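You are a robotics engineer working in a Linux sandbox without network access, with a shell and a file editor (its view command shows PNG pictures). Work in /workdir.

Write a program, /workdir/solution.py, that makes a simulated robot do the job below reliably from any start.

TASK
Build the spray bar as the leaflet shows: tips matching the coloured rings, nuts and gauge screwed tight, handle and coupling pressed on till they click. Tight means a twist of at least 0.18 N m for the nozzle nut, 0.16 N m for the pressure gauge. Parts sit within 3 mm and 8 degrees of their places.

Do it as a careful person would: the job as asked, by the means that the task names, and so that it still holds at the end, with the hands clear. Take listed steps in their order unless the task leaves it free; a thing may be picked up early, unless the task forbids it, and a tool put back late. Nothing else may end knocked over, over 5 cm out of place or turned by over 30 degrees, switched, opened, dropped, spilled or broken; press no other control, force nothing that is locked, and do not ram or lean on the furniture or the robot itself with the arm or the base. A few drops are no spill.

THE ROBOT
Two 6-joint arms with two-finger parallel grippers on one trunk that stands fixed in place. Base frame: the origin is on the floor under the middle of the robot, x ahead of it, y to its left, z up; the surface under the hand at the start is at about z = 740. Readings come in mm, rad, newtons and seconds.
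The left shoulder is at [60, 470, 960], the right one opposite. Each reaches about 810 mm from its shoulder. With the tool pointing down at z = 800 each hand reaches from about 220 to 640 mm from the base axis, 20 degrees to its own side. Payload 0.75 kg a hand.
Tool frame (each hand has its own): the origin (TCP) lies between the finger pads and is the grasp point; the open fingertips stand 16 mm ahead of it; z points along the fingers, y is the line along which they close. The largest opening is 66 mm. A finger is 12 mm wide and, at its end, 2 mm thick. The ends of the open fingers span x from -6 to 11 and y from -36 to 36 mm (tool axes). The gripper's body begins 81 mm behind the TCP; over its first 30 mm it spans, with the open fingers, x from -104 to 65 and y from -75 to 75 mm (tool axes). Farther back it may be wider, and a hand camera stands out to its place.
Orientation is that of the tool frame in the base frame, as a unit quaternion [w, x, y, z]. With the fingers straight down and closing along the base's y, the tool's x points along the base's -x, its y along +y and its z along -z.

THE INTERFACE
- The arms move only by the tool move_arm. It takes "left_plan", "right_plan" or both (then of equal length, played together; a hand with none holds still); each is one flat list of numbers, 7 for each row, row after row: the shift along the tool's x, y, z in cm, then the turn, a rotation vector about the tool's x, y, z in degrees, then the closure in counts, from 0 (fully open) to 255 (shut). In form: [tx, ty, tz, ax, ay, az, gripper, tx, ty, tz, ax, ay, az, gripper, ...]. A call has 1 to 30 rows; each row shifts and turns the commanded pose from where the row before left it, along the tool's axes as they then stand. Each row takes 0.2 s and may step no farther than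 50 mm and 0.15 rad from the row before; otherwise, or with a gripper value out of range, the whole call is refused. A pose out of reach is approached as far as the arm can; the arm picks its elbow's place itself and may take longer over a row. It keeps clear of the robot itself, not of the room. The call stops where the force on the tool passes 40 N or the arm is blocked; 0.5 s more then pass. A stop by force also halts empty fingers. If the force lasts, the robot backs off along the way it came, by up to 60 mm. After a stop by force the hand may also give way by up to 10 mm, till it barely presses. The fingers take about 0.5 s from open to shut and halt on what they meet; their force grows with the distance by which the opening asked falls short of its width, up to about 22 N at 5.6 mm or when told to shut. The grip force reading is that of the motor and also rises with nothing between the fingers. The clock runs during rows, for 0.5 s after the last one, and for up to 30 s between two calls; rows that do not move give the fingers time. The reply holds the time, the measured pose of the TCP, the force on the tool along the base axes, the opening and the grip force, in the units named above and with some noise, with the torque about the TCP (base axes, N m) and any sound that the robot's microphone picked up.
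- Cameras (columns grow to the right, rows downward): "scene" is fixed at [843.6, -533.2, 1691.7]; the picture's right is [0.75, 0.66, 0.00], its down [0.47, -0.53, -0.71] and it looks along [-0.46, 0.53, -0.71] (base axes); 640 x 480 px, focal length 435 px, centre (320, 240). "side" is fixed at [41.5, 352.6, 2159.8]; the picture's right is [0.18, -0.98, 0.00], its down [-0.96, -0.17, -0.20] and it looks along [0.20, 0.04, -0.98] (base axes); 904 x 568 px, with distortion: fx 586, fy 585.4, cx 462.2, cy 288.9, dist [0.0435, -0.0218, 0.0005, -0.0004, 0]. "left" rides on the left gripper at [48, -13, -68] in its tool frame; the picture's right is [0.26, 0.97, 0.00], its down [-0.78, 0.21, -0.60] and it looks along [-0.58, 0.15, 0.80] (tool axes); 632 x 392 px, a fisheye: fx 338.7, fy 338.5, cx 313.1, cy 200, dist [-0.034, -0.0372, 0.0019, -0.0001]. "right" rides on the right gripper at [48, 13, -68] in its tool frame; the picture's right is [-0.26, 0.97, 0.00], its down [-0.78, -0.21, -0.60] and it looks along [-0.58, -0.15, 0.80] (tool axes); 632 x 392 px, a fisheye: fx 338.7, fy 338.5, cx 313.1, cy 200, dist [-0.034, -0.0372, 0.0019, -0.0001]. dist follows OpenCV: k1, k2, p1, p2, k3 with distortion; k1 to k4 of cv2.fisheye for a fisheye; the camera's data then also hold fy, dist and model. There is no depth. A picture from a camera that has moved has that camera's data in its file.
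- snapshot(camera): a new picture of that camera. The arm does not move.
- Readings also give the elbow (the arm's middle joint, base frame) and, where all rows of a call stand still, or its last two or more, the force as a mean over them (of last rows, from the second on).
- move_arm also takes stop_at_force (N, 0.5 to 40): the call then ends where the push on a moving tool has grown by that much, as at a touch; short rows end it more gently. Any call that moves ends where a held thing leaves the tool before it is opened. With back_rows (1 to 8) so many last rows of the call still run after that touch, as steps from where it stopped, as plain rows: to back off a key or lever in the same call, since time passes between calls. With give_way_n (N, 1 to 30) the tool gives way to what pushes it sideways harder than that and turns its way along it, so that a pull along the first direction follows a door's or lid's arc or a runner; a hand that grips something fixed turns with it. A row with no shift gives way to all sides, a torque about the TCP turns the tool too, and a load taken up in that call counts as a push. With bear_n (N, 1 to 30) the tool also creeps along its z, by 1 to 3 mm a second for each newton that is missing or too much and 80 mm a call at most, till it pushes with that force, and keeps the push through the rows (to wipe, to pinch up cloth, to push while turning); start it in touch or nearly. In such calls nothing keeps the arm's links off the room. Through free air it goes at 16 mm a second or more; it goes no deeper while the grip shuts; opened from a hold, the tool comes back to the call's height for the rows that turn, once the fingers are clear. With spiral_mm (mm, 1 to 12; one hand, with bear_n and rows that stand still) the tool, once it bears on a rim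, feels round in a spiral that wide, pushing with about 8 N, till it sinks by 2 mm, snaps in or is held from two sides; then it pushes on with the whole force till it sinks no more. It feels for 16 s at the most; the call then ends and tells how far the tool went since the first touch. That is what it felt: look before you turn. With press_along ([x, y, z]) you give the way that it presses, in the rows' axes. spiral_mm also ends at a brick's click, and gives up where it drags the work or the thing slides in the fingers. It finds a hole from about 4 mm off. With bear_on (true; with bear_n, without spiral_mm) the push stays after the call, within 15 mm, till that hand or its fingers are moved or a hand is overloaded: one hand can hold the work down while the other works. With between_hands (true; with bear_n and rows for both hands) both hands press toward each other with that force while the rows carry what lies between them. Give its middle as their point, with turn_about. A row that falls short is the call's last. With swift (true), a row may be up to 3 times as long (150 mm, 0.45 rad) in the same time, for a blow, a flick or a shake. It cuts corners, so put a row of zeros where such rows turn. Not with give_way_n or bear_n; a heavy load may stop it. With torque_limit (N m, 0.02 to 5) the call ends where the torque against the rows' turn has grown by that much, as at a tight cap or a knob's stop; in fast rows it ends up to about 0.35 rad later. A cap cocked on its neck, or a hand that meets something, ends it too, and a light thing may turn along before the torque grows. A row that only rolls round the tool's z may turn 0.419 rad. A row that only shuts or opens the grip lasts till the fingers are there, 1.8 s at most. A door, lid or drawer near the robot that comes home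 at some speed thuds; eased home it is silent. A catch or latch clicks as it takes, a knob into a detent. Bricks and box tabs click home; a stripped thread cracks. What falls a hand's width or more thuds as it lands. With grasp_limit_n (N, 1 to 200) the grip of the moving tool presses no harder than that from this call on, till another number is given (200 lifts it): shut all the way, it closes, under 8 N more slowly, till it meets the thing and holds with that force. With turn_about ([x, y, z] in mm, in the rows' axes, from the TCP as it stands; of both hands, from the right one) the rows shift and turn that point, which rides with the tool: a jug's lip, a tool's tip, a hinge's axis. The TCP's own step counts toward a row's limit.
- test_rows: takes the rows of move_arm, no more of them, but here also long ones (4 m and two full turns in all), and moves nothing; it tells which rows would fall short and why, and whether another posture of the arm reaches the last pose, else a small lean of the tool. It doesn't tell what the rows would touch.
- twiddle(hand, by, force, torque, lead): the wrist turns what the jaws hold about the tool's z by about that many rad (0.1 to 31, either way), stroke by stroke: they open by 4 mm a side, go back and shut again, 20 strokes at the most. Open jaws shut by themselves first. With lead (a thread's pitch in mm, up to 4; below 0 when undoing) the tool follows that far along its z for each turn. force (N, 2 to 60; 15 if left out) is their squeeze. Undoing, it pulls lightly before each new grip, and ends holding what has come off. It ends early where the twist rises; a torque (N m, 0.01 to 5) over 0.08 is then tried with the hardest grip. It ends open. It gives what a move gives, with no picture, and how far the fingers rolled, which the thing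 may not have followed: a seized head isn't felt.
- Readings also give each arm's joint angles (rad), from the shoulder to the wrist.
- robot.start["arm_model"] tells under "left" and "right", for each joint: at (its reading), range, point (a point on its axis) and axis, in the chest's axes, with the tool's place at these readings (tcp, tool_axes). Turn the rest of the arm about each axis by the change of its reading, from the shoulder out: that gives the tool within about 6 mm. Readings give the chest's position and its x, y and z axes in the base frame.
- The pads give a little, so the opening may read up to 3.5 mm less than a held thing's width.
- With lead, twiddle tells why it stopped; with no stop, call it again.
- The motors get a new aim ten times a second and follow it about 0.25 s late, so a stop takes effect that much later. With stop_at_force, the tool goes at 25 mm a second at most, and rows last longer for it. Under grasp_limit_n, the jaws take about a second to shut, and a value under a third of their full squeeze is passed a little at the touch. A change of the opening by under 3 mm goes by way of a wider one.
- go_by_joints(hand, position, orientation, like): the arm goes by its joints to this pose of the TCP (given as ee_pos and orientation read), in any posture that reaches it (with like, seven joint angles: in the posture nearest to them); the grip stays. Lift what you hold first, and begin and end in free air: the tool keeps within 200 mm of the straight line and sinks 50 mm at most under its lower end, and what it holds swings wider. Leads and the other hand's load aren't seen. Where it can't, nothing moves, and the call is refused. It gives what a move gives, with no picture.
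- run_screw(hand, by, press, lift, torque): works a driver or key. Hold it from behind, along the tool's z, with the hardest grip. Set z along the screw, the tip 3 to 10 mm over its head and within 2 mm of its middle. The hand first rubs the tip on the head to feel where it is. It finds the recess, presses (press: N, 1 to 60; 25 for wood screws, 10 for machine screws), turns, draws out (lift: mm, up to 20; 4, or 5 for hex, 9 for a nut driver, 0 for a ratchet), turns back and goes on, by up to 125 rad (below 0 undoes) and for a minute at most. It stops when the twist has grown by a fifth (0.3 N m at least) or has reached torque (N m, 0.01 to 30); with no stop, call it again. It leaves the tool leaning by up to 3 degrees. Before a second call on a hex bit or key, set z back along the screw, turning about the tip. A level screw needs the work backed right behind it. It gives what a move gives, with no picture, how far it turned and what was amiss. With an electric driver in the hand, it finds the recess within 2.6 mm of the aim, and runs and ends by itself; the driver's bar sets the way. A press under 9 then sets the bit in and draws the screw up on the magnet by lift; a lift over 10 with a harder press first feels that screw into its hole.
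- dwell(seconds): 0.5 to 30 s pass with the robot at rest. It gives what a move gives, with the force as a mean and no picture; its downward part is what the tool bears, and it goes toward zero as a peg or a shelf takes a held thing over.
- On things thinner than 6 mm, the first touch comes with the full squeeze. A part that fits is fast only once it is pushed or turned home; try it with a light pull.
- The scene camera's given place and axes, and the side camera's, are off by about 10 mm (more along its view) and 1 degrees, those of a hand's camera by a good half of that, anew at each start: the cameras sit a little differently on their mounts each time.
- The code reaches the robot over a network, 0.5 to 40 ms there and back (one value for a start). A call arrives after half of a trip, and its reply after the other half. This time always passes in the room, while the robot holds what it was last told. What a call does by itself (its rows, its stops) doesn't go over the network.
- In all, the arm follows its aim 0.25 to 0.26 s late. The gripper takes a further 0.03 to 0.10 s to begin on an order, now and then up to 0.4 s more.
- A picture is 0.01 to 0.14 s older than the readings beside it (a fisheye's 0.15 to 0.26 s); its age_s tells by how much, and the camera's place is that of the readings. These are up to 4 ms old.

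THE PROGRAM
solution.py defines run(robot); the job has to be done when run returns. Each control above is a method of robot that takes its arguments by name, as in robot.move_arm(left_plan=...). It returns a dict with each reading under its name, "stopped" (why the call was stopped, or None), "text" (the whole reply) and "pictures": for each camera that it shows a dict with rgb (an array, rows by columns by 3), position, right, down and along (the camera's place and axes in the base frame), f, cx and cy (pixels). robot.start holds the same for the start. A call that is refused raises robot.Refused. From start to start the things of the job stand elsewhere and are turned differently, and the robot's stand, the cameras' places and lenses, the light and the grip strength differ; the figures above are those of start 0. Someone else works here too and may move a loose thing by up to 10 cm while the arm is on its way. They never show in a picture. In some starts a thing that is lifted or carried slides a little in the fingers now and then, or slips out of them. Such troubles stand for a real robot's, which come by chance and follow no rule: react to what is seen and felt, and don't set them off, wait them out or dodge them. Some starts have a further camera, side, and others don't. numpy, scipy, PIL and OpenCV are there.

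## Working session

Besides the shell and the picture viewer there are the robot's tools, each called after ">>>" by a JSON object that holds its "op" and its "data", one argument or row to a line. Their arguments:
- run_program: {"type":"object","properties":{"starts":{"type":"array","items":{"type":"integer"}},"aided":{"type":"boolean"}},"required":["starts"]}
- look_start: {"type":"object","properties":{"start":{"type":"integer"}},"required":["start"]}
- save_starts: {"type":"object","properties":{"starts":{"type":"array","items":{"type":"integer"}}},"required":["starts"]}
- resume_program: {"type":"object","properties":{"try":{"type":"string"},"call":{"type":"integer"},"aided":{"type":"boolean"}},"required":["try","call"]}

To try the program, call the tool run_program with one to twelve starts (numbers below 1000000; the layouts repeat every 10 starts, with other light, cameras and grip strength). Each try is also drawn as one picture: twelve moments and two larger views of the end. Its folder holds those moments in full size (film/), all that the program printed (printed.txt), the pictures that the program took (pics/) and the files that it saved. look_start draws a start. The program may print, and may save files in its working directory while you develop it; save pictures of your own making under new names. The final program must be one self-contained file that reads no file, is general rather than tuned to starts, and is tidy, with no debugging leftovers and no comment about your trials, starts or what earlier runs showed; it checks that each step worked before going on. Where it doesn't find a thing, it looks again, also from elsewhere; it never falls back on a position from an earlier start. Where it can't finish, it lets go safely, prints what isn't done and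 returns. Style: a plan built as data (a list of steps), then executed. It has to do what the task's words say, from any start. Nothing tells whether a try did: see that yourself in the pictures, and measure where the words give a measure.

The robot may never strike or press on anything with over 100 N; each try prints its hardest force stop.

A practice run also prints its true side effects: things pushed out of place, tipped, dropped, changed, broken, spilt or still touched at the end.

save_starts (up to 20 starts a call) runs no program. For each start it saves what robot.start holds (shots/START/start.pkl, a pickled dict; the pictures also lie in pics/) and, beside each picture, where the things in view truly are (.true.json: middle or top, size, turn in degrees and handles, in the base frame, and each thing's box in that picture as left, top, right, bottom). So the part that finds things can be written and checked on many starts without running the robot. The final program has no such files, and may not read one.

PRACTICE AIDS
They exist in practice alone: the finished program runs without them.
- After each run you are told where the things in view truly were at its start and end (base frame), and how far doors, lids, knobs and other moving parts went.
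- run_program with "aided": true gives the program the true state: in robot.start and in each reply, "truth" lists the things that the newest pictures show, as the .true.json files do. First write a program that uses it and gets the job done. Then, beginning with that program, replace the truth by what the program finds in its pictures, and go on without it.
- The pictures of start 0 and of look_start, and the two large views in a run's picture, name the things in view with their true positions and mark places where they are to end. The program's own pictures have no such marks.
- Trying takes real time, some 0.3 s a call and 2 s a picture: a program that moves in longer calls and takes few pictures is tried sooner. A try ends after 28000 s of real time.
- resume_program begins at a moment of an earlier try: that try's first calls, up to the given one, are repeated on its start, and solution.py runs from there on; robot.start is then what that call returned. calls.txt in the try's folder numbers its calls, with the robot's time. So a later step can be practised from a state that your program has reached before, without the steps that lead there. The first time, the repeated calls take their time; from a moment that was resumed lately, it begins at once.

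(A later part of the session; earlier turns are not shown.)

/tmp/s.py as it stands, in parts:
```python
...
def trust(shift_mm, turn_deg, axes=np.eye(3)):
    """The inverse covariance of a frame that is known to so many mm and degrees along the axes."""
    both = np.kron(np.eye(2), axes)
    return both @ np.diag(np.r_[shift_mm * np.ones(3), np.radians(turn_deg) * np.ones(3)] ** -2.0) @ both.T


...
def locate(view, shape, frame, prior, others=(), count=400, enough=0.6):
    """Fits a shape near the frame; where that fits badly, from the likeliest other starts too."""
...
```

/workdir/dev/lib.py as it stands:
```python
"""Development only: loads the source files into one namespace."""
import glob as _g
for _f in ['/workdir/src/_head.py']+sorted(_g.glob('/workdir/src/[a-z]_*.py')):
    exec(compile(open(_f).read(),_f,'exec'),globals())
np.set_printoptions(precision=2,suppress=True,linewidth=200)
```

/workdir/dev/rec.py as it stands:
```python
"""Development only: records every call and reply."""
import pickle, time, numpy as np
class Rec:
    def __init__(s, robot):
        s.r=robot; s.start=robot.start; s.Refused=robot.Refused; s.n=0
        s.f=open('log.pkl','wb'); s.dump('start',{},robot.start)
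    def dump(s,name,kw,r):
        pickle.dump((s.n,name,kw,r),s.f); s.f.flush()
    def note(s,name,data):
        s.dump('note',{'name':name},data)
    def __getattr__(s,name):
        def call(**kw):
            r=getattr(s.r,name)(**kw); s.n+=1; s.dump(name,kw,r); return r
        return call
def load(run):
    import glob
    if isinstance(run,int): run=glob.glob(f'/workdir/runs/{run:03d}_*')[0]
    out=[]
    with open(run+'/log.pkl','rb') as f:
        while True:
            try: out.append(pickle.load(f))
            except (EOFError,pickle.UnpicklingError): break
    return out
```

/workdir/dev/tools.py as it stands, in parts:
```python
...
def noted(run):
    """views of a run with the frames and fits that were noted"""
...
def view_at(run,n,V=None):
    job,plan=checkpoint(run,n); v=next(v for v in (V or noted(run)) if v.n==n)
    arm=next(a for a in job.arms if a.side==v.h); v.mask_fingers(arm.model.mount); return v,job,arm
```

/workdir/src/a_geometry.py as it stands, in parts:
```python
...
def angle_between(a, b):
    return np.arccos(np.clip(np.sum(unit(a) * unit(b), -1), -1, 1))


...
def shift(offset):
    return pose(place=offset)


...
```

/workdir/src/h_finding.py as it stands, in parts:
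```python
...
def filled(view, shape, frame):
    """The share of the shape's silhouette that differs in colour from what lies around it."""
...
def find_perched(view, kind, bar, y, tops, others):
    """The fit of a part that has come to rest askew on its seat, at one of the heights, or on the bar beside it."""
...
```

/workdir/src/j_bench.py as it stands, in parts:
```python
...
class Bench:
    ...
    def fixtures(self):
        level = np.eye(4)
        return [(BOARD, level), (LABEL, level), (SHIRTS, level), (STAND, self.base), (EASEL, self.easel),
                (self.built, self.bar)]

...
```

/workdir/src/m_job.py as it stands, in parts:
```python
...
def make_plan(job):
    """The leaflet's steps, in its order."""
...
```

```bash
cd /workdir; cat src/l_hands.py src/d_things.py
```

```text
# ---------------------------------------------------------------- what the hands can do

class Trouble(Exception):
    """Something did not go as it should."""


def upright(place, yaw=0.0, lean=0.0):
    """A tool that points down, turned and leaning by so many degrees."""
    return pose(spin(Z, np.radians(yaw)) @ spin(Y, -np.radians(lean)) @ DOWN, place)


class Hands:
    """Looking, going places, taking parts and leaving them."""

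    # x, y to the arm's own side, z, yaw to its own side, lean, opening: all well above the bench
    LOOKOUTS = [(240, 155, 1000, 0, -8, 52), (410, 185, 930, -90, 0, 36), (475, 175, 1010, -10, 12, 66),
                (300, 260, 940, 0, 0, 46), (400, 330, 960, -60, 0, 60), (330, 170, 930, -40, 0, 40)]

    def __init__(self, robot):
        self.robot = robot
        self.arms = [Arm(robot, "right"), Arm(robot, "left")]
        self.bench = Bench()
        self.dice = np.random.default_rng(0)

    @staticmethod
    def _side(arm):
        return np.sign(arm.chain.shoulder[1])

    def _home(self, arm):
        return upright((330, 430 * self._side(arm), 990))

    def calibrate(self, arm):
        """Learns how the camera sits and where the arm stands. Returns the views that show the board."""
        side, views = self._side(arm), []
        for x, y, z, yaw, lean, opening in self.LOOKOUTS:
            arm.open_to(opening)
            self.check(arm, arm.swing_to(upright((x, side * y - 45, z), side * yaw, lean)))
            views.append(arm.look())
            if len(views) >= 3:
                mount, score = find_mount(views, arm.given_mount())
                arm.model = Calibration(arm.chain, mount)
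                for view in views:
                    view.mask_fingers(mount)
                placed = [view for view in views if arm.model.place(view, BOARD + BAR)]
                if score > 0.4 and len(placed) >= 3:
                    return placed
        raise Trouble(f"the {arm.side} camera does not make out the mat")

    def get_bearings(self):
        views = []
        for arm in self.arms:
            views += self.calibrate(arm)
            if arm is not self.arms[-1]:
                self.check(arm, arm.swing_to(self._home(arm)))
                arm.parked = True
        self.bench.easel, self.bench.base = find_easel(views).frame, self.arms[0].model.base
        for view in views:
            self.bench.follow_bar(view, [])
            self.bench.take_stock(view, [])
            self.bench.read_rings(view, [])

    def look(self, arm, stock=True):
        """Takes a picture and learns from it. Returns the view and the bar's frame as it shows there."""
        bench, view = self.bench, arm.look()
        view.mask_fingers(arm.model.mount)
        arm.model.place(view, BOARD, bench.bodies()[1:] + arm.cargo)
        if arm.load:
            self._study_load(arm, view)
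        bar = bench.follow_bar(view, arm.cargo)
        if stock:
            bench.take_stock(view, arm.cargo)
        return view, bar

    @staticmethod
    def _study_load(arm, view):
        """Finds how the part sits in the fingers, where it may have slid or tipped."""
        (shape, frame), axes = arm.cargo[0], arm.tool[:3, :3]
        tilt = 0.5 + 1.5 * obliqueness(apply(inv(frame), view.eye))
        fit = fit_edges([(view, shape)], frame, trust((1.2, 0.3, 0.7), (0.7, tilt, 1.5), axes), (8, 6, 4, 3, 2, 1.5))
        play = (1.5, 3 * tilt ** 2, 3) if arm.load.grip.firm else 18
        slid = locate(view, shape, frame, trust((3, 0.3, 4), play, axes), count=3000, enough=1)
        fit = slid if slid.score > fit.score + 0.08 else fit
        if fit.score > 0.3:
            arm.load.frame = inv(arm.tool) @ fit.frame

    def search(self, found, views):
        """Looks from one new place after another till the test is met, so many times at most."""
        for _ in range(views):
            if found():
                break
            arm, tool = best_viewpoint(self.arms, self.bench, self.dice)
            self.travel(arm, tool, 66)
            self.bench.read_rings(self.look(arm)[0], [])
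        return found()

    def check(self, arm, stopped):
        """Makes sure that a move went through and that what was held is still held."""
        if arm.load and arm.opening < 0.5 * arm.load.width:
            name, arm.load = arm.load.kind.name, None
            self.bench.suspect(arm.tool[:3, 3], 90)
            raise Trouble(f"the {name} slipped out of the fingers")
        if stopped:
            raise Trouble(f"the {arm.side} arm was stopped: {stopped}")

    def glide(self, arm, goal, **options):
        self.check(arm, arm.glide(goal, **options))

    def travel(self, arm, goal, opening=None, rest=1):
        for other in self.arms:
            if other is not arm:
                self.park(other)
        arm.parked = False
        self._go(arm, goal, opening, rest)

    def park(self, arm):
        if not arm.parked:
            self._go(arm, arm.model.tool(arm.chain.inverse(self._home(arm))), None, 0)
            arm.parked = True

    def _go(self, arm, goal, opening, rest):
        if opening:
            arm.open_to(opening)
        cargo = apply(arm.load.frame, arm.load.kind.shape.points[::5]) if arm.load else np.zeros((0, 3))
        self.check(arm, arm.follow(way_to(arm, Room(self.bench.bodies()), goal, cargo), 1.5, rest, swift=True))

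    def rise(self, arm, height, rest=0):
        self.glide(arm, raised(arm.tool, height), pace=0.4, rest=rest)

    def come_down(self, arm, goal, tolerance, point=PAD):
        """Lowers the hand to the goal in two moves; backs off and comes again while it lands too far to one side."""
        for attempt in range(3):
            if attempt:
                self.glide(arm, raised(goal, 15), pace=0.4)
            self.glide(arm, raised(goal, 8), pace=0.4)
            self.glide(arm, goal, pace=0.15)
            if norm(arm.miss(goal, point)[:2]) < tolerance:
                break

    def sink(self, arm, goal, spare, point=PAD):
        """Lowers the hand till it is near the goal's height or bears on something. Returns the height left."""
        for extra in (0, 3, 6):
            self.glide(arm, raised(goal, -extra), pace=0.12, gain=0)
            if arm.miss(goal, point)[2] < spare or arm.bears:
                break
        return arm.miss(goal, point)[2]

    def fetch(self, route):
        """Goes to the route's part, looks at it closely, and takes it."""
        arm, part, bench = route.arm, route.part, self.bench
        tool, load = route.pick(part)
        for _ in range(3):
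            arm.intent = tool
            back = -tool[:3, 2] if tool[2, 0] < 0 else Z        # so that the part stays in the camera's view
            hover = shift(back / max(back[2], 0.7) * (55 + max(30 - part.place[2], 0))) @ tool
            self.travel(arm, hover, opening_for(load.width))
            self.look(arm)
            choice = part in bench.parts(belief=0.22) and part.fresh and route.pick(part)
            if not choice:
                bench.suspect(part.place, 80)
                raise Trouble(f"the {part.kind.name} is not as it was seen before")
            change, (tool, load) = gap(choice[0], tool), choice
            if norm(change[:2]) < 20 and norm(change[3:]) < 0.45:
                break
        arm.open_to(opening_for(load.width))
        self.glide(arm, raised(tool, 45), pace=0.7)
        self.come_down(arm, tool, 2.2)
        if arm.miss(tool)[2] > 2:
            self.sink(arm, tool, 2)
        for force in (8, 200):      # gently at first: a part that is caught by an edge would be shot away
            if norm(arm.miss(tool)) < 7:
                self.check(arm, arm.close(force))
            if not load.grip.holds(arm.opening):
                arm.release(opening_for(max(arm.opening, load.width)))
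                part.belief *= 0.6
                raise Trouble(f"the fingers did not close on the {part.kind.name} as they should")
        bench.loose.remove(part)
        off = tool[:3, :3].T @ arm.miss(tool) * (1, 0, 1)
        arm.load = Load(load.kind, shift(-off) @ load.frame, load.grip)
        self.rise(arm, 40)

    def hover_with_load(self, arm, goals, seat_place=None, height=45):
        """Carries the load over the best of the goals, or else over a free spot, and looks.

        Returns the goal, the part's frame there, and the bar's frame.
        """
        for attempt in range(5):
            room = Room(self.bench.bodies(), seat_place)
            choice = best_put(arm, room, goals) or best_put(arm, room, resting_goals(self.arms, room, arm.load.kind))
            if not choice:
                break
            goal, frame = choice
            arm.intent = frame @ inv(arm.load.frame)
            hover = raised(arm.intent, height if goal.seat else 45)
            change = gap(hover, arm.tool)
            if attempt and norm(change[:2]) < 15 and norm(change[3:]) < 0.3:
                return goal, frame, bar
            self.travel(arm, hover, rest=2)
            bar = self.look(arm, stock=not goal.seat)[1]
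        raise Trouble(f"there is no way to put the {arm.load.kind.name} down as it is held")

    def set_down(self, arm, frame):
        """Lowers the load till it touches the mat, and lets go."""
        load = arm.load
        tool = frame @ inv(load.frame)
        self.glide(arm, raised(tool, 9), pace=0.5)
        if self.sink(arm, raised(tool, -1), 2) > 7:
            raise Trouble(f"the {load.kind.name} does not get down to the mat")
        frame = arm.tool @ load.frame
        if frame[2, 2] > 0.9:
            frame = load.kind.resting(0, np.arctan2(frame[1, 0], frame[0, 0]), frame[:3, 3] * (1, 1, 0))
        self.bench.loose.append(Part(load.kind, frame, 0.7))
        self.check(arm, arm.release(opening_for(load.width)))
        self.rise(arm, 40)

    def free_hands(self):
        """Draws back from whatever was going on, and leaves a part that is still held on the mat."""
        for arm in self.arms:
            if arm.intent is not None and not arm.parked:
                arm.failures.append(arm.intent)
            if arm.model and not arm.parked and arm.tool[2, 3] < 140:
                if not arm.load and arm.closure > 250 and arm.opening > 5:
                    arm.release(opening_for(arm.opening))
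                self.rise(arm, 45)
            if arm.load:
                self.set_down(arm, self.hover_with_load(arm, [])[1])

    def withdraw(self):
        """Leaves both hands empty and well above the bench."""
        self.free_hands()
        if self.bench.easel is not None:
            for arm in self.arms:
                self.park(arm)
# ---------------------------------------------------------------- the fingers, the bar and its parts

FINGER_EDGES = (ridge((8.7, 0, 16), (-1.1, 0, 16), 2) + ridge((-1.5, 0.1, 15), (-21, 5.45, -39.4), 4)
                + ridge((8.9, 2.44, 15), (16.2, 18.56, -21.7), 3))
FINGER_MIDDLE = np.array([3.0, 4.0, -4.0])
FINGER_HULLS = [
    np.array([(8.7, 0, 16), (-1.1, 0, 16), (8.7, 2, 16), (-1.1, 2, 16), (-23, 6, -45), (-23, 16, -45),
              (17.5, 21.5, -28), (20, 6, -45)]),
    np.array([(x, y, z) for y in (12, 27) for x, z in ((20, -36), (25.3, -40), (27.3, -46.5), (25.3, -53))]
             + [(x, y, z) for y in (7, 26) for x, z in ((-25, -45), (-25, -90), (22, -90))]),
]

PAD = np.array([3.0, 0.0, 16.0])    # midway between the fingertips
HAND = sum([block((x0 / 2 + x1 / 2, 0, z0 / 2 + z1 / 2), (x1 - x0, 2 * y, z1 - z0), edged=False)
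            for x0, x1, y, z0, z1 in [(-20, 20, 76, -111, -73), (-33, 28, 40, -111, -77), (46, 64, 21, -96, -77),
                                      (-65, 28, 15, -135, -111), (20, 46, 14, -94, -85)]],
           block((-86, 0, -118), (43, 44, 24), spin(Y, 0.43), edged=False) + drum(32, -250, -135))

MAT_HEIGHT, TABLE = 748, -8
MAT = np.array([(-239.0, -424.8), (119.4, -424.8), (119.4, 474.2), (-239.0, 474.2)])
HOLDERS = ([(-115, 87 + 52 * i, 11, 12, 6.5) for i in range(5)]
           + [(-115, -35 - 52 * i, 10.3, 8, 5.8) for i in range(5)] + [(65, -325, 11, 14, 6.1)])
BOARD = sum([tube(radius, 0, top, bore).at(x, y) for x, y, radius, top, bore in HOLDERS]
            + [ridge((*a, 0), (*b, 0), 9) for a, b in zip(MAT, np.roll(MAT, 1, 0))], Shape())
LABEL = block((-228.5, 385, -1), (18, 166, 2), edged=False)
STAND = block((152, 0, 849), (40, 1200, 2), edged=False)     # in the base frame; the arms keep clear of it
SHIRTS = block((150, 650, 10), (330, 300, 40), edged=False) + block((430, 650, 50), (240, 340, 120), edged=False)

SHEET = pose(spin(Y, np.radians(30)), (0, 0, TABLE))
EASEL = (block(apply(SHEET, (1, 0, 148.5)), (2, 420, 297), SHEET[:3, :3], edged=False)
         + block((222, 0, 120), (2, 420, 297), SHEET[:3, :3].T, edged=False)
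         + sum([ridge(*apply(SHEET, ends), 8) for ends in
                ([(0, -210, 150), (0, -210, 0)], [(0, -210, 0), (0, 210, 0)], [(0, 210, 0), (0, 210, 150)])], Shape()))

NOZZLES = [-140, -70, 0, 70, 140]
BAR_TOP, RING_TOP, NOZZLE_TOP = 50, 52, 78
PORT, VALVE, INLET = -215, 213, 275
FEET = (-176, 236)
BAR = sum([(rim(17.5, RING_TOP) + rim(11, RING_TOP) + tube(11, RING_TOP, NOZZLE_TOP, 6.8)).at(0, y) for y in NOZZLES]
          + [tube(11, BAR_TOP, 66, 7).at(0, PORT),
             (drum(12, BAR_TOP, 62) + rim(12, BAR_TOP) + block((0, 0, 69), (6, 10, 10))).at(0, VALVE),
             (drum(8, 58, 74) + drum(8, 74, 81, 6.3) + rim(6.3, 81)).at(0, INLET),
             block((0, INLET, 54), (20, 20, 8), edged=False)]
          + [block((0, y, 7), (100, 28, 14), edged=False) for y in FEET],
          block((0, 28.5, 32), (39, 547, 36), edged=False))


def floor(points):
    """The height of the mat or the table under the points."""
    points = np.asarray(points)[..., :2]
    return np.where(np.all((points > MAT[0]) & (points < MAT[2]), -1), 0.0, TABLE)


def wing(side):
    corners = [(8.8, 0.3), (16, 0.5), (25.8, 8.3), (25.8, 21.6), (17.9, 21.6), (8.8, 15.5)]
    return sum([ridge((x, side * a[0], a[1]), (x, side * b[0], b[1]))
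                for x in (-3.1, 3.1) for a, b in zip(corners, corners[1:])]
               + [ridge((-3.1, side * y, z), (3.1, side * y, z)) for y, z in corners[2:5]],
               block((0, side * 21.8, 15), (6.2, 8, 13.3), edged=False)
               + block((0, side * 13.3, 8.5), (6.2, 9, 14.5), edged=False))


@dataclass(eq=False)
class Grip:
    width: float
    beyond: float           # how far the fingertips reach past the point that is gripped
    height: float = 0.0     # of that point in the part's frame
    rise: float = 0.0       # how much higher it lies for fingers at right angles to the axis
    turn: float = 0.0       # about the axis
    leans: tuple = (0, 180)     # the angles in degrees that the fingers may have to the axis
    firm: bool = True       # if not, the part may swing round in the fingers and is only carried so

    def holds(self, opening):
        return -4.5 < opening - self.width < 1.5


@dataclass(eq=False)
class Kind:
    """A kind of loose part. Its frame lies on its axis where it is gripped, so far above its foot."""

    name: str
    shape: Shape
    foot: float
    tone: object        # "white", "dark" or a hue in degrees
    size: float         # the radius of the patch that has this tone
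    rests: tuple        # the tilts in degrees at which it can lie, besides standing
    grips: tuple
    round: bool = True

    def __post_init__(self):
        self.base = norm(self.shape.edges[self.shape.edges[:, 2] < 0.1, :2], axis=1).max()
        self.shape = self.shape.at(0, 0, -self.foot)

    def resting(self, tilt, heading=0.0, place=(0, 0, 0)):
        """Its frames when it rests at a place with this tilt."""
        turn = spin(Y, np.radians(tilt))
        height = -np.min(self.shape.edges[:, :3] @ turn[2])
        return pose(spin(Z, heading) @ turn, place + Z * height)


STRAINER = Kind("strainer", drum(5.5, 0, 24) + rim(5.5, 0) + rim(9.6, 24) + tube(9.5, 24, 32.7, 6.2),
                28.4, "white", 9, (82, 180), (Grip(19, 3.5),))
TIPS = [Kind(colour + " tip", drum(4.6, 0, 6) + rim(4.6, 0) + rim(9.5, 6) + tube(9.5, 6, 8.7, 6.4)
             + drum(6.4, 8.7, 20) + drum(6.4, 20, 22.4, 5) + rim(5, 22.4), 7.4, hue, 9, (105, 180),
             (Grip(12.8, 3.5, 9.5, 2, leans=(0, 85)), Grip(19, 4.5, leans=(45, 180), firm=False)))
        for colour, hue in (("red", 3), ("yellow", 50), ("blue", 215))]
NUT = Kind("nut", rim(15.5, 0) + rim(12, 0) + tube(15.5, 0, 24, 6.8), 12, "dark", 15, (90, 180),
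           (Grip(31, 7), Grip(31, 6, 6)))
GAUGE = Kind("gauge", drum(5.1, 0, 24.8) + rim(5.1, 0) + drum(24.8, 24.8, 44.5) + rim(24.8, 24.8) + rim(23.7, 46.1),
             34, "white", 23, (52, 90, 180), (Grip(50, 9),))
COUPLING = Kind("coupling", drum(14.9, 0, 25) + rim(14.9, 0) + rim(9.5, 0) + rim(14.9, 25) + drum(13.9, 25, 35.6)
                + rim(13.9, 35.6) + rim(6.6, 40.7) + tube(6.6, 40.7, 58, 3.5), 19, 132, 15, (90,), (Grip(30, 6),))
HANDLE = Kind("handle", block((0, 0, 7.75), (15.8, 17.6, 15.5)) + wing(1) + wing(-1),
              9, 23, 11, (90, 180), (Grip(51.6, 3.5, 3), Grip(15.8, 5, turn=np.pi / 2)), round=False)
KINDS = [STRAINER, *TIPS, NUT, GAUGE, COUPLING, HANDLE]
```

```bash
cd /workdir; cat > dev/u17.py <<'E'
from tools import *
import harness,re; harness.log=lambda *a:None
def check(run,n,V,kind,y,rest,mouth,clear):
    v,job,arm=view_at(run,n,V); b=job.bench; bar=v.items[0][1]; o=b.fixtures()
    frame=bar@shift((0,y,rest+kind.foot)); fit=locate(v,kind.shape,frame,trust((.8,.8,2),3),o); off=gap(fit.frame,frame)
    t=time.time(); f=find_perched(v,kind,bar,y,{mouth,clear},o); g=gap(f.frame,frame)
    print(run[4:],n,kind.name[:6],'seat %.2f'%fit.score,'fill %.2f'%filled(v,kind.shape,fit.frame),'z %.1f tilt %.2f'%(off[2],norm(off[3:5])),'| perched %.2f'%f.score,g[:3].round(0),'tilt %.0f'%np.degrees(angle_between(f.frame[:3,2],Z)),'%.1f s'%(time.time()-t),flush=True)
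K={k.name:k for k in KINDS}
for run in sys.argv[1:]:
    V=noted(run)
    for line in open('/workdir/runs/%s/trace.txt'%run):
        m=re.match(r'\[(\d+) .*mounted (.* tip) \((\S+) (\S+) (\S+)\)',line)
        if m:
            n=max(v.n for v in V if v.n<=int(m[1])); check(run,n,V,K[m[2]],70*round(float(m[4])/70),80.7,86.7,86.7)
    if run=='026_start54':
        for n in (239,241,243,247): check(run,n,V,TIPS[1],70,80.7,86.7,86.7)
E
(python dev/u17.py 023_start43 024_start40 024_start46 > /tmp/a.txt 2>&1 & python dev/u17.py 026_start52 026_start54 025_start44 > /tmp/b.txt 2>&1; wait); cat /tmp/a.txt /tmp/b.txt
```

```text
start43 179 red ti seat 0.70 fill 0.95 z 0.0 tilt 0.01 | perched 0.65 [ 0. -1.  1.] tilt 1 0.4 s
start43 198 yellow seat 0.66 fill 0.96 z 2.7 tilt 0.00 | perched 0.75 [-1. -1.  4.] tilt 0 0.4 s
start43 214 blue t seat 0.70 fill 0.95 z 2.1 tilt 0.00 | perched 0.69 [1. 1. 2.] tilt 0 0.4 s
start43 230 yellow seat 0.71 fill 0.94 z -1.0 tilt 0.05 | perched 0.45 [2. 0. 7.] tilt 22 0.4 s
start43 248 red ti seat 0.70 fill 0.95 z -0.0 tilt 0.01 | perched 0.70 [ 1. -0.  0.] tilt 0 0.4 s
start40 188 red ti seat 0.83 fill 0.91 z 0.4 tilt 0.02 | perched 0.80 [-0. -0.  1.] tilt 1 0.5 s
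start40 205 yellow seat 0.72 fill 0.94 z 3.2 tilt 0.00 | perched 0.71 [-0. -1.  3.] tilt 0 0.5 s
start40 221 blue t seat 0.70 fill 0.91 z 1.0 tilt 0.01 | perched 0.74 [-1.  0.  2.] tilt 0 0.5 s
start40 238 yellow seat 0.81 fill 0.98 z 1.0 tilt 0.00 | perched 0.80 [-0. -0.  1.] tilt 0 0.4 s
start40 255 red ti seat 0.76 fill 0.95 z -1.1 tilt 0.01 | perched 0.79 [ 1.  0. -1.] tilt 0 0.4 s
start46 197 red ti seat 0.65 fill 0.91 z 1.0 tilt 0.02 | perched 0.74 [ 0. -0.  2.] tilt 0 0.5 s
start46 216 yellow seat 0.72 fill 0.96 z 0.8 tilt 0.00 | perched 0.70 [-0. -1.  2.] tilt 0 0.5 s
start46 235 blue t seat 0.54 fill 0.90 z 0.4 tilt 0.06 | perched 0.49 [-0. -0. -0.] tilt 1 0.5 s
start46 260 yellow seat 0.59 fill 0.88 z -0.6 tilt 0.07 | perched 0.45 [2. 0. 7.] tilt 4 0.5 s
start46 282 red ti seat 0.57 fill 0.96 z -1.1 tilt 0.01 | perched 0.71 [-0. -1.  1.] tilt 0 0.4 s
start52 193 red ti seat 0.63 fill 0.92 z 0.6 tilt 0.02 | perched 0.63 [1. 0. 2.] tilt 0 0.5 s
start52 210 yellow seat 0.80 fill 0.96 z -1.1 tilt 0.00 | perched 0.75 [-2.  1.  2.] tilt 0 0.4 s
start52 289 blue t seat 0.76 fill 0.95 z 1.7 tilt 0.01 | perched 0.76 [-1. -1.  3.] tilt 1 0.4 s
start52 315 yellow seat 0.73 fill 0.96 z 0.9 tilt 0.01 | perched 0.72 [-1.  1.  1.] tilt 1 0.5 s
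start52 332 red ti seat 0.47 fill 0.90 z -2.6 tilt 0.06 | perched 0.71 [-1.  1.  1.] tilt 1 0.4 s
start54 157 red ti seat 0.73 fill 0.97 z -0.1 tilt 0.01 | perched 0.62 [0. 0. 0.] tilt 1 0.4 s
start54 175 yellow seat 0.74 fill 0.98 z 0.7 tilt 0.01 | perched 0.69 [-0. -0.  1.] tilt 1 0.4 s
start54 203 blue t seat 0.00 fill 0.88 z -0.9 tilt 0.04 | perched 0.26 [-3.  0.  5.] tilt 42 0.3 s
start54 239 yellow seat 0.40 fill 0.94 z -5.7 tilt 0.05 | perched 0.58 [-1. -1.  6.] tilt 92 0.4 s
start54 241 yellow seat 0.66 fill 0.92 z -2.8 tilt 0.03 | perched 0.26 [ -4.  40. -29.] tilt 33 0.2 s
start54 243 yellow seat 0.52 fill 0.94 z -1.8 tilt 0.11 | perched 0.63 [0. 1. 4.] tilt 96 0.5 s
start54 247 yellow seat 0.52 fill 0.93 z -2.3 tilt 0.12 | perched 0.58 [-1. -1.  6.] tilt 94 0.5 s
start44 186 red ti seat 0.68 fill 0.94 z -1.8 tilt 0.01 | perched 0.67 [-0.  0. -0.] tilt 0 0.4 s
start44 213 yellow seat 0.72 fill 0.96 z 1.0 tilt 0.02 | perched 0.70 [0. 1. 1.] tilt 0 0.4 s
```

```bash
cd /workdir; cat src/e_vision.py src/j_bench.py
```

```text
# ---------------------------------------------------------------- pictures

class View:
    """A hand camera's picture, with the camera's frame and the pixels that the fingers leave free."""

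    def __init__(self, picture, angles, opening):
        self.rgb = np.asarray(picture["rgb"])
        self.image = cv2.GaussianBlur(self.rgb.astype(np.float32), (0, 0), 0.5)
        self.soft = np.sqrt(cv2.GaussianBlur(self.image, (0, 0), 1.8) + 20)
        self.focal = np.array([picture["f"], picture["fy"]])
        self.centre = np.array([picture["cx"], picture["cy"]])
        self.bend = np.r_[np.array(picture["dist"])[::-1], 1]
        self.angles, self.opening = angles, opening
        self.frame = np.eye(4)
        rows, columns = np.indices(self.rgb.shape[:2])
        self.lens = np.uint8(np.hypot(columns - self.centre[0], rows - self.centre[1]) < 324)
        self.lens[[0, -1]] = self.lens[:, [0, -1]] = 0
        self.free = self.lens

    @property
    def eye(self):
        return self.frame[:3, 3]

    def pixels(self, points, frame=None):
        frame = self.frame if frame is None else frame
        local = (points - frame[:3, 3]) @ frame[:3, :3]
        radius = np.hypot(local[..., 0], local[..., 1]) + 1e-9
        angle = np.minimum(np.arctan2(radius, local[..., 2]), 1.3)
        return local[..., :2] * (angle * np.polyval(self.bend, angle ** 2) / radius)[..., None] \
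            * self.focal + self.centre

    def rays(self, pixels):
        flat = (np.asarray(pixels, float) - self.centre) / self.focal
        radius = norm(flat, axis=-1, keepdims=True) + 1e-9
        angle = np.linspace(0, 1.3, 200)
        angle = np.interp(radius, angle * np.polyval(self.bend, angle ** 2), angle)
        return np.concatenate([flat / radius * np.sin(angle), np.cos(angle)], -1) @ self.frame[:3, :3].T

    def at_height(self, pixels, z):
        rays = self.rays(pixels)
        return self.eye + rays * (z - self.eye[2]) / np.minimum(rays[..., 2:], -0.02)

    def mask_fingers(self, mount):
        self.free = self.lens.copy()
        for side, hull in itertools.product((-1, 1), FINGER_HULLS):
            corners = (hull + Y * self.opening / 2) * [1, side, 1]
            points = corners[:, None] + np.linspace(0, 1, 12)[:, None, None, None] * (corners - corners[:, None])
            pixels = self.pixels(points.reshape(-1, 3), mount)
            cv2.fillConvexPoly(self.free, cv2.convexHull(np.int32(pixels.round())), 0)
        self.free = cv2.erode(self.free, np.ones((5, 5), np.uint8))

    def shows(self, points, others=(), skin=0.0):
        """Which points are in the picture and behind none of the others, each a shape with its frame."""
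        clear = sample(self.free, self.pixels(points), cv2.INTER_NEAREST) > 0
        for shape, frame in others:
            back = inv(frame)
            clear[clear] = ~shape.covers(apply(back, self.eye), apply(back, points[clear]), skin)
        return clear

    def find_edges(self, pixels, normals, reach):
        """How far along each normal the nearest clear edge lies, and how clear it is (0 to 1)."""
        steps = np.arange(-reach - 0.5, reach + 0.51, 0.25)
        across, along = pixels[:, None] + normals[:, None] * steps[:, None], normals[:, None] @ [[0, 1], [-1, 0]]
        strip = sample(self.image, np.array([across - 0.6 * along, across + 0.6 * along]), cv2.INTER_CUBIC).mean(0)
        rise = norm(strip[:, 4:] - strip[:, :-4], axis=2) / np.sqrt(20 + strip[:, 2:-2].mean(2).clip(0))
        before, here, after, steps = rise[:, :-2], rise[:, 1:-1], rise[:, 2:], steps[3:-3]
        peaks = (here >= after) & (here > before)
        best = np.arange(len(pixels)), (here * peaks * np.exp(-(steps / reach) ** 2 / 0.72)).argmax(1)
        lean = 0.5 * (before - after)[best] / ((before - 2 * here + after)[best] - 1e-9)
        return steps[best[1]] + 0.25 * np.clip(lean, -1, 1), np.clip(here[best] - 0.3, 0, 1) * peaks[best]


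def sample(image, pixels, how=cv2.INTER_LINEAR, border=cv2.BORDER_CONSTANT):
    if not pixels.size:
        return np.zeros(pixels.shape[:-1] + image.shape[2:])
    grid = np.float32(pixels).reshape(-1, pixels.shape[-2], 2)
    return cv2.remap(image, grid, None, how, borderMode=border).reshape(pixels.shape[:-1] + image.shape[2:])


@dataclass
class Fit:
    frame: np.ndarray
    score: float = 0.0      # the share of the outline that lies on edges
    seen: float = 0.0       # the share of the outline that is in view
    count: int = 0
    knowledge: np.ndarray = field(default_factory=lambda: np.zeros((6, 6)))


def trust(shift_mm, turn_deg, axes=np.eye(3)):
    """The inverse covariance of a frame that is known to so many mm and degrees along the axes."""
    both = np.kron(np.eye(2), axes)
    return both @ np.diag(np.r_[shift_mm * np.ones(3), np.radians(turn_deg) * np.ones(3)] ** -2.0) @ both.T


def fit_edges(sights, frame, prior, reaches, others=(), expected=None):
    """Moves a frame till, for each (view, shape), the shape's outline lies on the picture's edges."""
    expected = frame if expected is None else expected
    fit = Fit(frame)
    for reach in reaches:
        found, sectors, whole = [], [], 0
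        for view, shape in sights:
            edges = shape.outline(apply(inv(frame), view.eye))
            whole += len(edges)
            points = apply(frame, edges[:, :3])
            clear = view.shows(points, others)
            if clear.sum() < 6:
                continue
            points, ways = points[clear], edges[clear, 3:] @ frame[:3, :3].T
            pixels = view.pixels(points)
            rates = (view.pixels(points + 0.01 * np.eye(3)[:, None]) - pixels) * 100
            normals = unit(np.einsum("nk,kni->ni", ways, rates)) @ [[0, 1], [-1, 0]]
            sectors.append(np.int32(np.arctan2(normals[:, 0], normals[:, 1]) % np.pi * 1.27))
            pull = np.einsum("kni,ni->nk", rates, normals)
            found.append(np.column_stack([pull, np.cross(points - frame[:3, 3], pull),
                                          *view.find_edges(pixels, normals, reach)]))
        if not found:
            return Fit(frame)
        found = np.vstack(found)
        rate, offsets, clearness = found[:, :6], found[:, 6], found[:, 7]
        step, noise = np.zeros(6), max(0.5, 0.25 * reach)
        for _ in range(3):
            weight = clearness / (1 + ((offsets - rate @ step) / (0.3 * reach)) ** 2) / noise ** 2
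            knowledge = rate.T * weight @ rate
            step = np.linalg.solve(knowledge + prior, rate.T * weight @ offsets + prior @ gap(expected, frame))
        frame = nudged(frame, step)
        sectors = np.concatenate(sectors)
        score = np.average(clearness * np.exp(-2 * (offsets - rate @ step) ** 2),
                           weights=1 / (np.bincount(sectors)[sectors] + 0.1 * len(found)))
        fit = Fit(frame, score, len(found) / whole, len(found), knowledge)
    return fit


DRAWS = np.vstack([np.zeros(6), np.random.default_rng(0).normal(size=(4000, 6))])


def scan(view, shape, frame, prior, count, others=(), seeds=6):
    """Draws frames from the prior. Returns them with how well their outlines lie on edges, the best first."""
    edges = shape.outline(apply(inv(frame), view.eye))
    edges = edges[view.shows(apply(frame, edges[:, :3]), others)]
    if len(edges) < 6:
        return frame[None], np.zeros(1)
    edges = edges[::1 + len(edges) // 120]
    spread = np.linalg.cholesky(inv(prior)).T

    def rated(frames):
        pixels, onward = (view.pixels(apply(frames, edges[:, :3] + step * edges[:, 3:])) for step in (0, 0.1))
        normals = unit(onward - pixels) @ [[0, 2], [-2, 0]]
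        rise = norm(sample(view.soft, pixels + normals) - sample(view.soft, pixels - normals), axis=2)
        scores = np.mean(np.tanh(rise / 1.5) * sample(view.free, pixels, cv2.INTER_NEAREST), 1)
        order = np.argsort(-scores)
        return frames[order], scores[order]

    frames = rated(nudged(frame, DRAWS[:count] @ spread))[0][:seeds]
    near = [rated(nudged(best, DRAWS[:20 + count // 10] @ spread * 0.25)) for best in frames]
    near.sort(key=lambda pair: -pair[1][0])
    return np.array([pair[0][0] for pair in near]), np.array([pair[1][0] for pair in near])


def locate(view, shape, frame, prior, others=(), count=400, enough=0.6):
    """Fits a shape near the frame; where that fits badly, from the likeliest other starts too."""
    reaches = (6, 4, 3, 2, 1.5)
    best = fit_edges([(view, shape)], frame, prior, reaches, others)
    if best.score < enough and best.count:
        for start in scan(view, shape, frame, prior, count, others)[0][:4]:
            fit = fit_edges([(view, shape)], start, prior, reaches[1:], others, frame)
            best = max(best, fit, key=lambda fit: fit.score * min(fit.count, 0.8 * best.count))
    return best


def find_mount(views, given):
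    """The camera's true frame on the hand, from where the dark fingers show in its pictures."""
    offsets = np.array(list(itertools.product(np.arange(-18, 18.1, 1.5), repeat=3)))
    sights, contrast = [], 0
    for view, side in itertools.product(views, (-1, 1)):
        view.frame, view.free = pose(given[:3, :3]), view.lens
        mirror = np.array([1, side, 1])
        origin = side * Y * view.opening / 2 - given[:3, 3]
        finger = Shape(FINGER_EDGES.edges * np.tile(mirror, 2)).at(*origin)
        sights.append((view, finger))
        points = finger.edges[:, :3]
        pixels = view.pixels(points)
        normals = unit(view.pixels(points + 0.1 * finger.edges[:, 3:]) - pixels) @ [[0, 1], [-1, 0]]
        normals *= np.sign(np.sum(normals * (pixels - view.pixels(FINGER_MIDDLE * mirror + origin)), 1))[:, None]
        light = np.log(cv2.GaussianBlur(view.image.mean(2), (0, 0), 1.5) + 10)
        pixels = view.pixels(points + offsets[:, None])
        contrast += np.tanh(2 * (sample(light, pixels + 3 * normals) - sample(light, pixels - 3 * normals))).sum(1)
    fit = max((fit_edges(sights, shift(offsets[i]), trust(8, 0.8), (6, 4, 3, 2, 2, 1.5), expected=np.eye(4))
               for i in np.argsort(-contrast)[:4]), key=lambda fit: fit.score)
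    return shift(given[:3, 3]) @ inv(fit.frame) @ pose(given[:3, :3]), fit.score


def plane(x_range, y_range, z, step):
    """A grid of points on a level plane."""
    return np.stack(np.meshgrid(np.arange(*x_range, step), np.arange(*y_range, step), [z], indexing="ij"), -1)[:, :, 0]


def white_rings(view):
    """Where white rings of a holder's size and height lie."""
    grid = plane(view.eye[0] + np.array([-200, 450]), view.eye[1] + np.array([-450, 450]), 10, 1.5)
    light = np.log(sample(view.image.min(2), view.pixels(grid)) + 20)
    radius = 1.5 * np.hypot(*np.mgrid[-12:13, -12:13])
    hole, ring, around = (cv2.filter2D(light, -1, np.float32(band / band.sum())) for band in
                          (radius < 4.5, (radius > 6.5) & (radius < 10.5), (radius > 13) & (radius < 17)))
    strength = np.minimum(ring - hole, ring - around) * view.shows(grid)
    peaks = (strength > 0.1) & (strength == cv2.dilate(strength, np.ones((15, 15))))
    return grid[peaks][np.argsort(-strength[peaks])[:24]]


def find_board(view):
    """The board's frame as this view has it, from the rows of white holders."""
    rings = white_rings(view)
    flat = rings[:, 0] + 1j * rings[:, 1]
    holders = np.array([(x, y, top) for x, y, _, top, _ in HOLDERS])
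    pattern = holders[:, 0] + 1j * holders[:, 1]
    guesses = {}
    for (a, b), (i, j) in itertools.product(itertools.permutations(flat, 2), itertools.combinations(pattern, 2)):
        factor = (b - a) / (j - i)
        if abs(j - i) < 110 and 0.8 < abs(factor) < 1.25 and abs(np.angle(factor)) < 0.8:
            misses = np.abs((a + factor * (pattern - i))[:, None] - flat)
            hits = np.flatnonzero(misses.min(1) < 4 + 0.06 * np.abs(pattern - (i + j) / 2))
            guesses[tuple(hits), tuple(misses.argmin(1)[hits])] = pose(
                spin(Z, np.angle(factor)), ((a - factor * i).real, (a - factor * i).imag, 0))
    best, prior = Fit(np.eye(4)), trust((60, 60, 25), (3, 3, 10))
    for (hits, peaks), frame in sorted(guesses.items(), key=lambda item: -len(item[0][0]))[:6]:
        seen, step = view.pixels(rings[list(peaks)]), np.zeros(6)
        for _ in range(4):
            miss, rate = slope(
                lambda d: (view.pixels(apply(nudged(frame, d), holders[list(hits)])) - seen).ravel(), step)
            step = step - np.linalg.solve(rate.T @ rate + prior, rate.T @ miss + prior @ step)
        fit = locate(view, BOARD + BAR, nudged(frame, step), rate.T @ rate / 9 + prior, count=600, enough=1)
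        best = max(best, fit, key=lambda fit: fit.score * min(fit.count, 200))
    return best
# ---------------------------------------------------------------- what is known of the bench

@dataclass(eq=False)
class Part:
    kind: Kind
    frame: np.ndarray
    belief: float = 0.0     # the running mean of its scores in the views that should show it
    merit: float = 0.0      # how good the sighting was that its frame comes from
    fresh: bool = False     # whether the latest view showed it

    @property
    def place(self):
        return self.frame[:3, 3]

    @property
    def body(self):
        return self.kind.shape, self.frame


def nearness(eye, points):
    """How surely a camera makes out a part at this distance."""
    return np.interp(norm(points - eye, axis=-1), (170, 300, 480, 560), (0.85, 0.55, 0.35, 0))


def levelled(frame):
    """The frame's shift along the mat and its turn about the vertical."""
    return pose(spin(Z, np.arctan2(frame[1, 0], frame[0, 0])), frame[:3, 3] * (1, 1, 0))


class Bench:
    """The bar, the easel and the loose parts in the board's frame, kept up to date from the pictures."""

    CELLS = plane((-230, 320), (-500, 600), 10, 30).reshape(-1, 3)

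    def __init__(self):
        self.bar, self.easel, self.base = np.eye(4), None, None
        self.built = BAR                    # the bar with what has been put on it
        self.loose = []
        self.wanted = list(KINDS)
        self.unseen = np.ones(len(self.CELLS))
        self.ring_votes = np.zeros((len(NOZZLES), len(TIPS)))

    def fixtures(self):
        level = np.eye(4)
        return [(BOARD, level), (LABEL, level), (SHIRTS, level), (STAND, self.base), (EASEL, self.easel),
                (self.built, self.bar)]

    def parts(self, kind=None, belief=0.2):
        return [part for part in self.loose if part.belief > belief and kind in (None, part.kind)]

    def bodies(self, without=None):
        """All that stands on the bench, save for what is at the given place."""
        return self.fixtures() + [part.body for part in self.parts(belief=0.15)
                                  if without is None or flat_distance(part.place, without) > 14]

    def follow_bar(self, view, held):
        """The bar's frame as a view shows it; keeps up with the bar if it has slid."""
        others = self.fixtures()[:-1] + held
        fit = locate(view, self.built, self.bar, trust((3, 3, 0.5), (0.15, 0.15, 0.6)), others, 0, 0)
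        if fit.score < 0.4 and fit.seen > 0.15:
            moved = locate(view, self.built, self.bar, trust((30, 30, 0.5), (0.15, 0.15, 5)), others, 4000, 1)
            if moved.score > 0.5 and moved.count > 80:
                fit = moved
        if fit.score < 0.35 or fit.count < 40:
            return self.bar
        self.bar = levelled(fit.frame)
        return fit.frame

    def read_rings(self, view, held):
        for votes, y in zip(self.ring_votes, NOZZLES):
            points = apply(self.bar, rim(14.3, RING_TOP + 0.3).at(0, y).edges[:, :3])
            points = points[view.shows(points, self.bodies() + held, 0.0)]
            if len(points) > 5:
                colours = sample(view.image, view.pixels(points[None]))
                votes += [np.sum(np.tanh(toned(colours, tip.tone)) * nearness(view.eye, points)) for tip in TIPS]

    def ring_tips(self):
        """The kind of tip that each ring asks for; None where its colour isn't clear yet."""
        return [TIPS[votes.argmax()] if votes.max() > 2 + 2 * np.median(votes) else None for votes in self.ring_votes]

    def _clarity(self, view, part, held):
        points = apply(part.frame, part.kind.shape.outline(apply(inv(part.frame), view.eye))[:, :3])
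        if not view.shows(points).any():
            return 0.0
        return np.mean(view.shows(points, self.bodies(part.place) + held, 1.5)) ** 3 * nearness(view.eye, part.place)

    def take_stock(self, view, held):
        """Brings the list of loose parts in line with what a view shows."""
        weights = {part: self._clarity(view, part, held) for part in self.loose}
        known = [(part.kind, part.frame) for part in self.parts() if weights[part] > 0.15]
        scores, new = {}, []
        for kind, fit in find_parts(view, self.wanted, self.fixtures() + held, known):
            twins = [part for part in self.loose if part.kind is kind and part not in scores]
            part = min(twins, key=lambda part: flat_distance(part.place, fit.frame[:3, 3]), default=None)
            if part is None or flat_distance(part.place, fit.frame[:3, 3]) > 18:
                part = Part(kind, fit.frame)
                self.loose.append(part)
                new.append(part)
            scores[part] = fit.score
            weights[part] = max(self._clarity(view, Part(kind, fit.frame), held), 0.2)
            if weights[part] * fit.score > 0.7 * part.merit:
                part.frame, part.merit = fit.frame, weights[part] * fit.score
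        for part, weight in weights.items():
            part.belief += weight * (scores.get(part, 0.0) - part.belief)
            part.fresh = part in scores
        self.loose = self.parts(belief=0.08)
        shown = 0.7 * view.shows(self.CELLS, self.bodies() + held) + 0.3 * view.shows(self.CELLS)
        self.unseen *= 1 - shown * nearness(view.eye, self.CELLS)
        for part in new:
            self.unseen += 4 * (part.belief < 0.3) * self._around(part.place, 22)

    def _around(self, place, reach):
        return np.exp(-(flat_distance(self.CELLS, place) / reach) ** 2 / 2)

    def suspect(self, place, reach):
        """Makes the surroundings of a place the first to be searched."""
        self.unseen = 0.15 + self.unseen / 2 + 2 * self._around(place, reach)
```

```bash
cd /workdir; cat > dev/u18.py <<'E'
from tools import *
import harness,re; harness.log=lambda *a:None
K={k.name:k for k in KINDS}
class J: survey=lay_out=put_in=tighten=None
SE=[s.arguments[0] for s in make_plan(J) if s.words.startswith(('put','press'))]
for run in sys.argv[1:]:
    V=noted(run); out=[]; done=set()
    for line in open('/workdir/runs/%s/trace.txt'%run):
        m=re.match(r'\[(\d+) .*mounted (strainer|nut|gauge|coupling|handle) \((\S+) (\S+) (\S+)\)',line)
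        if m:
            kind=K[m[2]]; seat=min((s for s in SE if s.kind is kind),key=lambda s:abs(s.y-float(m[4])))
            if seat in done: continue
            done.add(seat)
            n=max(v.n for v in V if v.n<=int(m[1])); v,job,arm=view_at(run,n,V); bar=v.items[0][1]; o=job.bench.fixtures()
            frame=seat.frame(bar); fit=locate(v,kind.shape,frame,trust((.8,.8,2),3),o); off=gap(fit.frame,frame)
            f=find_perched(v,kind,bar,seat.y,{seat.mouth,seat.clear},o)
            out.append('%s %.2f z%.0f|%.2f t%.0f'%(kind.name[:3],fit.score,off[2],f.score,np.degrees(angle_between(f.frame[:3,2],Z))))
    print(run,'; '.join(out),flush=True)
E
(python dev/u18.py 023_start43 024_start40 024_start46 > /tmp/a.txt 2>&1 & python dev/u18.py 026_start52 026_start54 025_start44 023_start42 > /tmp/b.txt 2>&1; wait); cat /tmp/a.txt /tmp/b.txt
```

```text
023_start43 str 0.70 z1|0.47 t46; str 0.71 z2|0.34 t170; str 0.69 z1|0.26 t17; str 0.71 z0|0.41 t179; str 0.54 z2|0.39 t6; nut 0.83 z-1|0.59 t1; nut 0.70 z-0|0.41 t97; nut 0.77 z-0|0.64 t0; nut 0.74 z-0|0.52 t1; nut 0.76 z-0|0.27 t10; gau 0.62 z-1|0.54 t5; cou 0.59 z1|0.19 t7; han 0.54 z0|0.34 t13
024_start40 str 0.62 z2|0.31 t165; str 0.55 z2|0.36 t175; str 0.60 z3|0.36 t171; str 0.62 z-2|0.26 t10; str 0.60 z2|0.32 t175; nut 0.66 z0|0.54 t1; nut 0.93 z0|0.30 t95; nut 0.76 z-1|0.60 t0; nut 0.72 z-0|0.11 t85; nut 0.68 z-1|0.33 t10; gau 0.00 z-2|0.65 t18; cou 0.64 z2|0.23 t11; han 0.61 z-1|0.56 t0
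024_start46 str 0.60 z3|0.32 t17; str 0.64 z3|0.45 t12; str 0.70 z1|0.40 t147; str 0.72 z1|0.43 t35; str 0.61 z1|0.28 t163; nut 0.75 z-0|0.44 t9; nut 0.70 z-1|0.33 t8; nut 0.55 z1|0.00 t0; nut 0.63 z-0|0.00 t0; nut 0.60 z0|0.53 t3; gau 0.66 z-1|0.51 t17; cou 0.64 z1|0.24 t11; han 0.67 z-2|0.31 t167
026_start52 str 0.71 z3|0.39 t16; str 0.74 z2|0.46 t54; str 0.76 z2|0.39 t148; str 0.70 z0|0.41 t49; str 0.72 z2|0.45 t42; nut 0.94 z-1|0.57 t1; nut 0.91 z-0|0.22 t171; nut 0.89 z-1|0.37 t100; nut 0.82 z-0|0.59 t0; nut 0.76 z0|0.56 t1; gau 0.85 z1|0.73 t1; cou 0.67 z1|0.26 t11; han 0.70 z0|0.61 t4
026_start54 str 0.65 z2|0.53 t1; str 0.73 z2|0.41 t147; str 0.74 z2|0.43 t50; str 0.67 z2|0.47 t37; str 0.59 z3|0.32 t32
025_start44 str 0.67 z2|0.34 t153; str 0.73 z1|0.47 t29; str 0.00 z0|0.21 t72; str 0.77 z3|0.45 t37; str 0.75 z3|0.47 t32
023_start42 str 0.78 z2|0.50 t43; str 0.61 z2|0.39 t173; str 0.62 z1|0.36 t169; str 0.75 z1|0.39 t139; str 0.62 z2|0.55 t2
```

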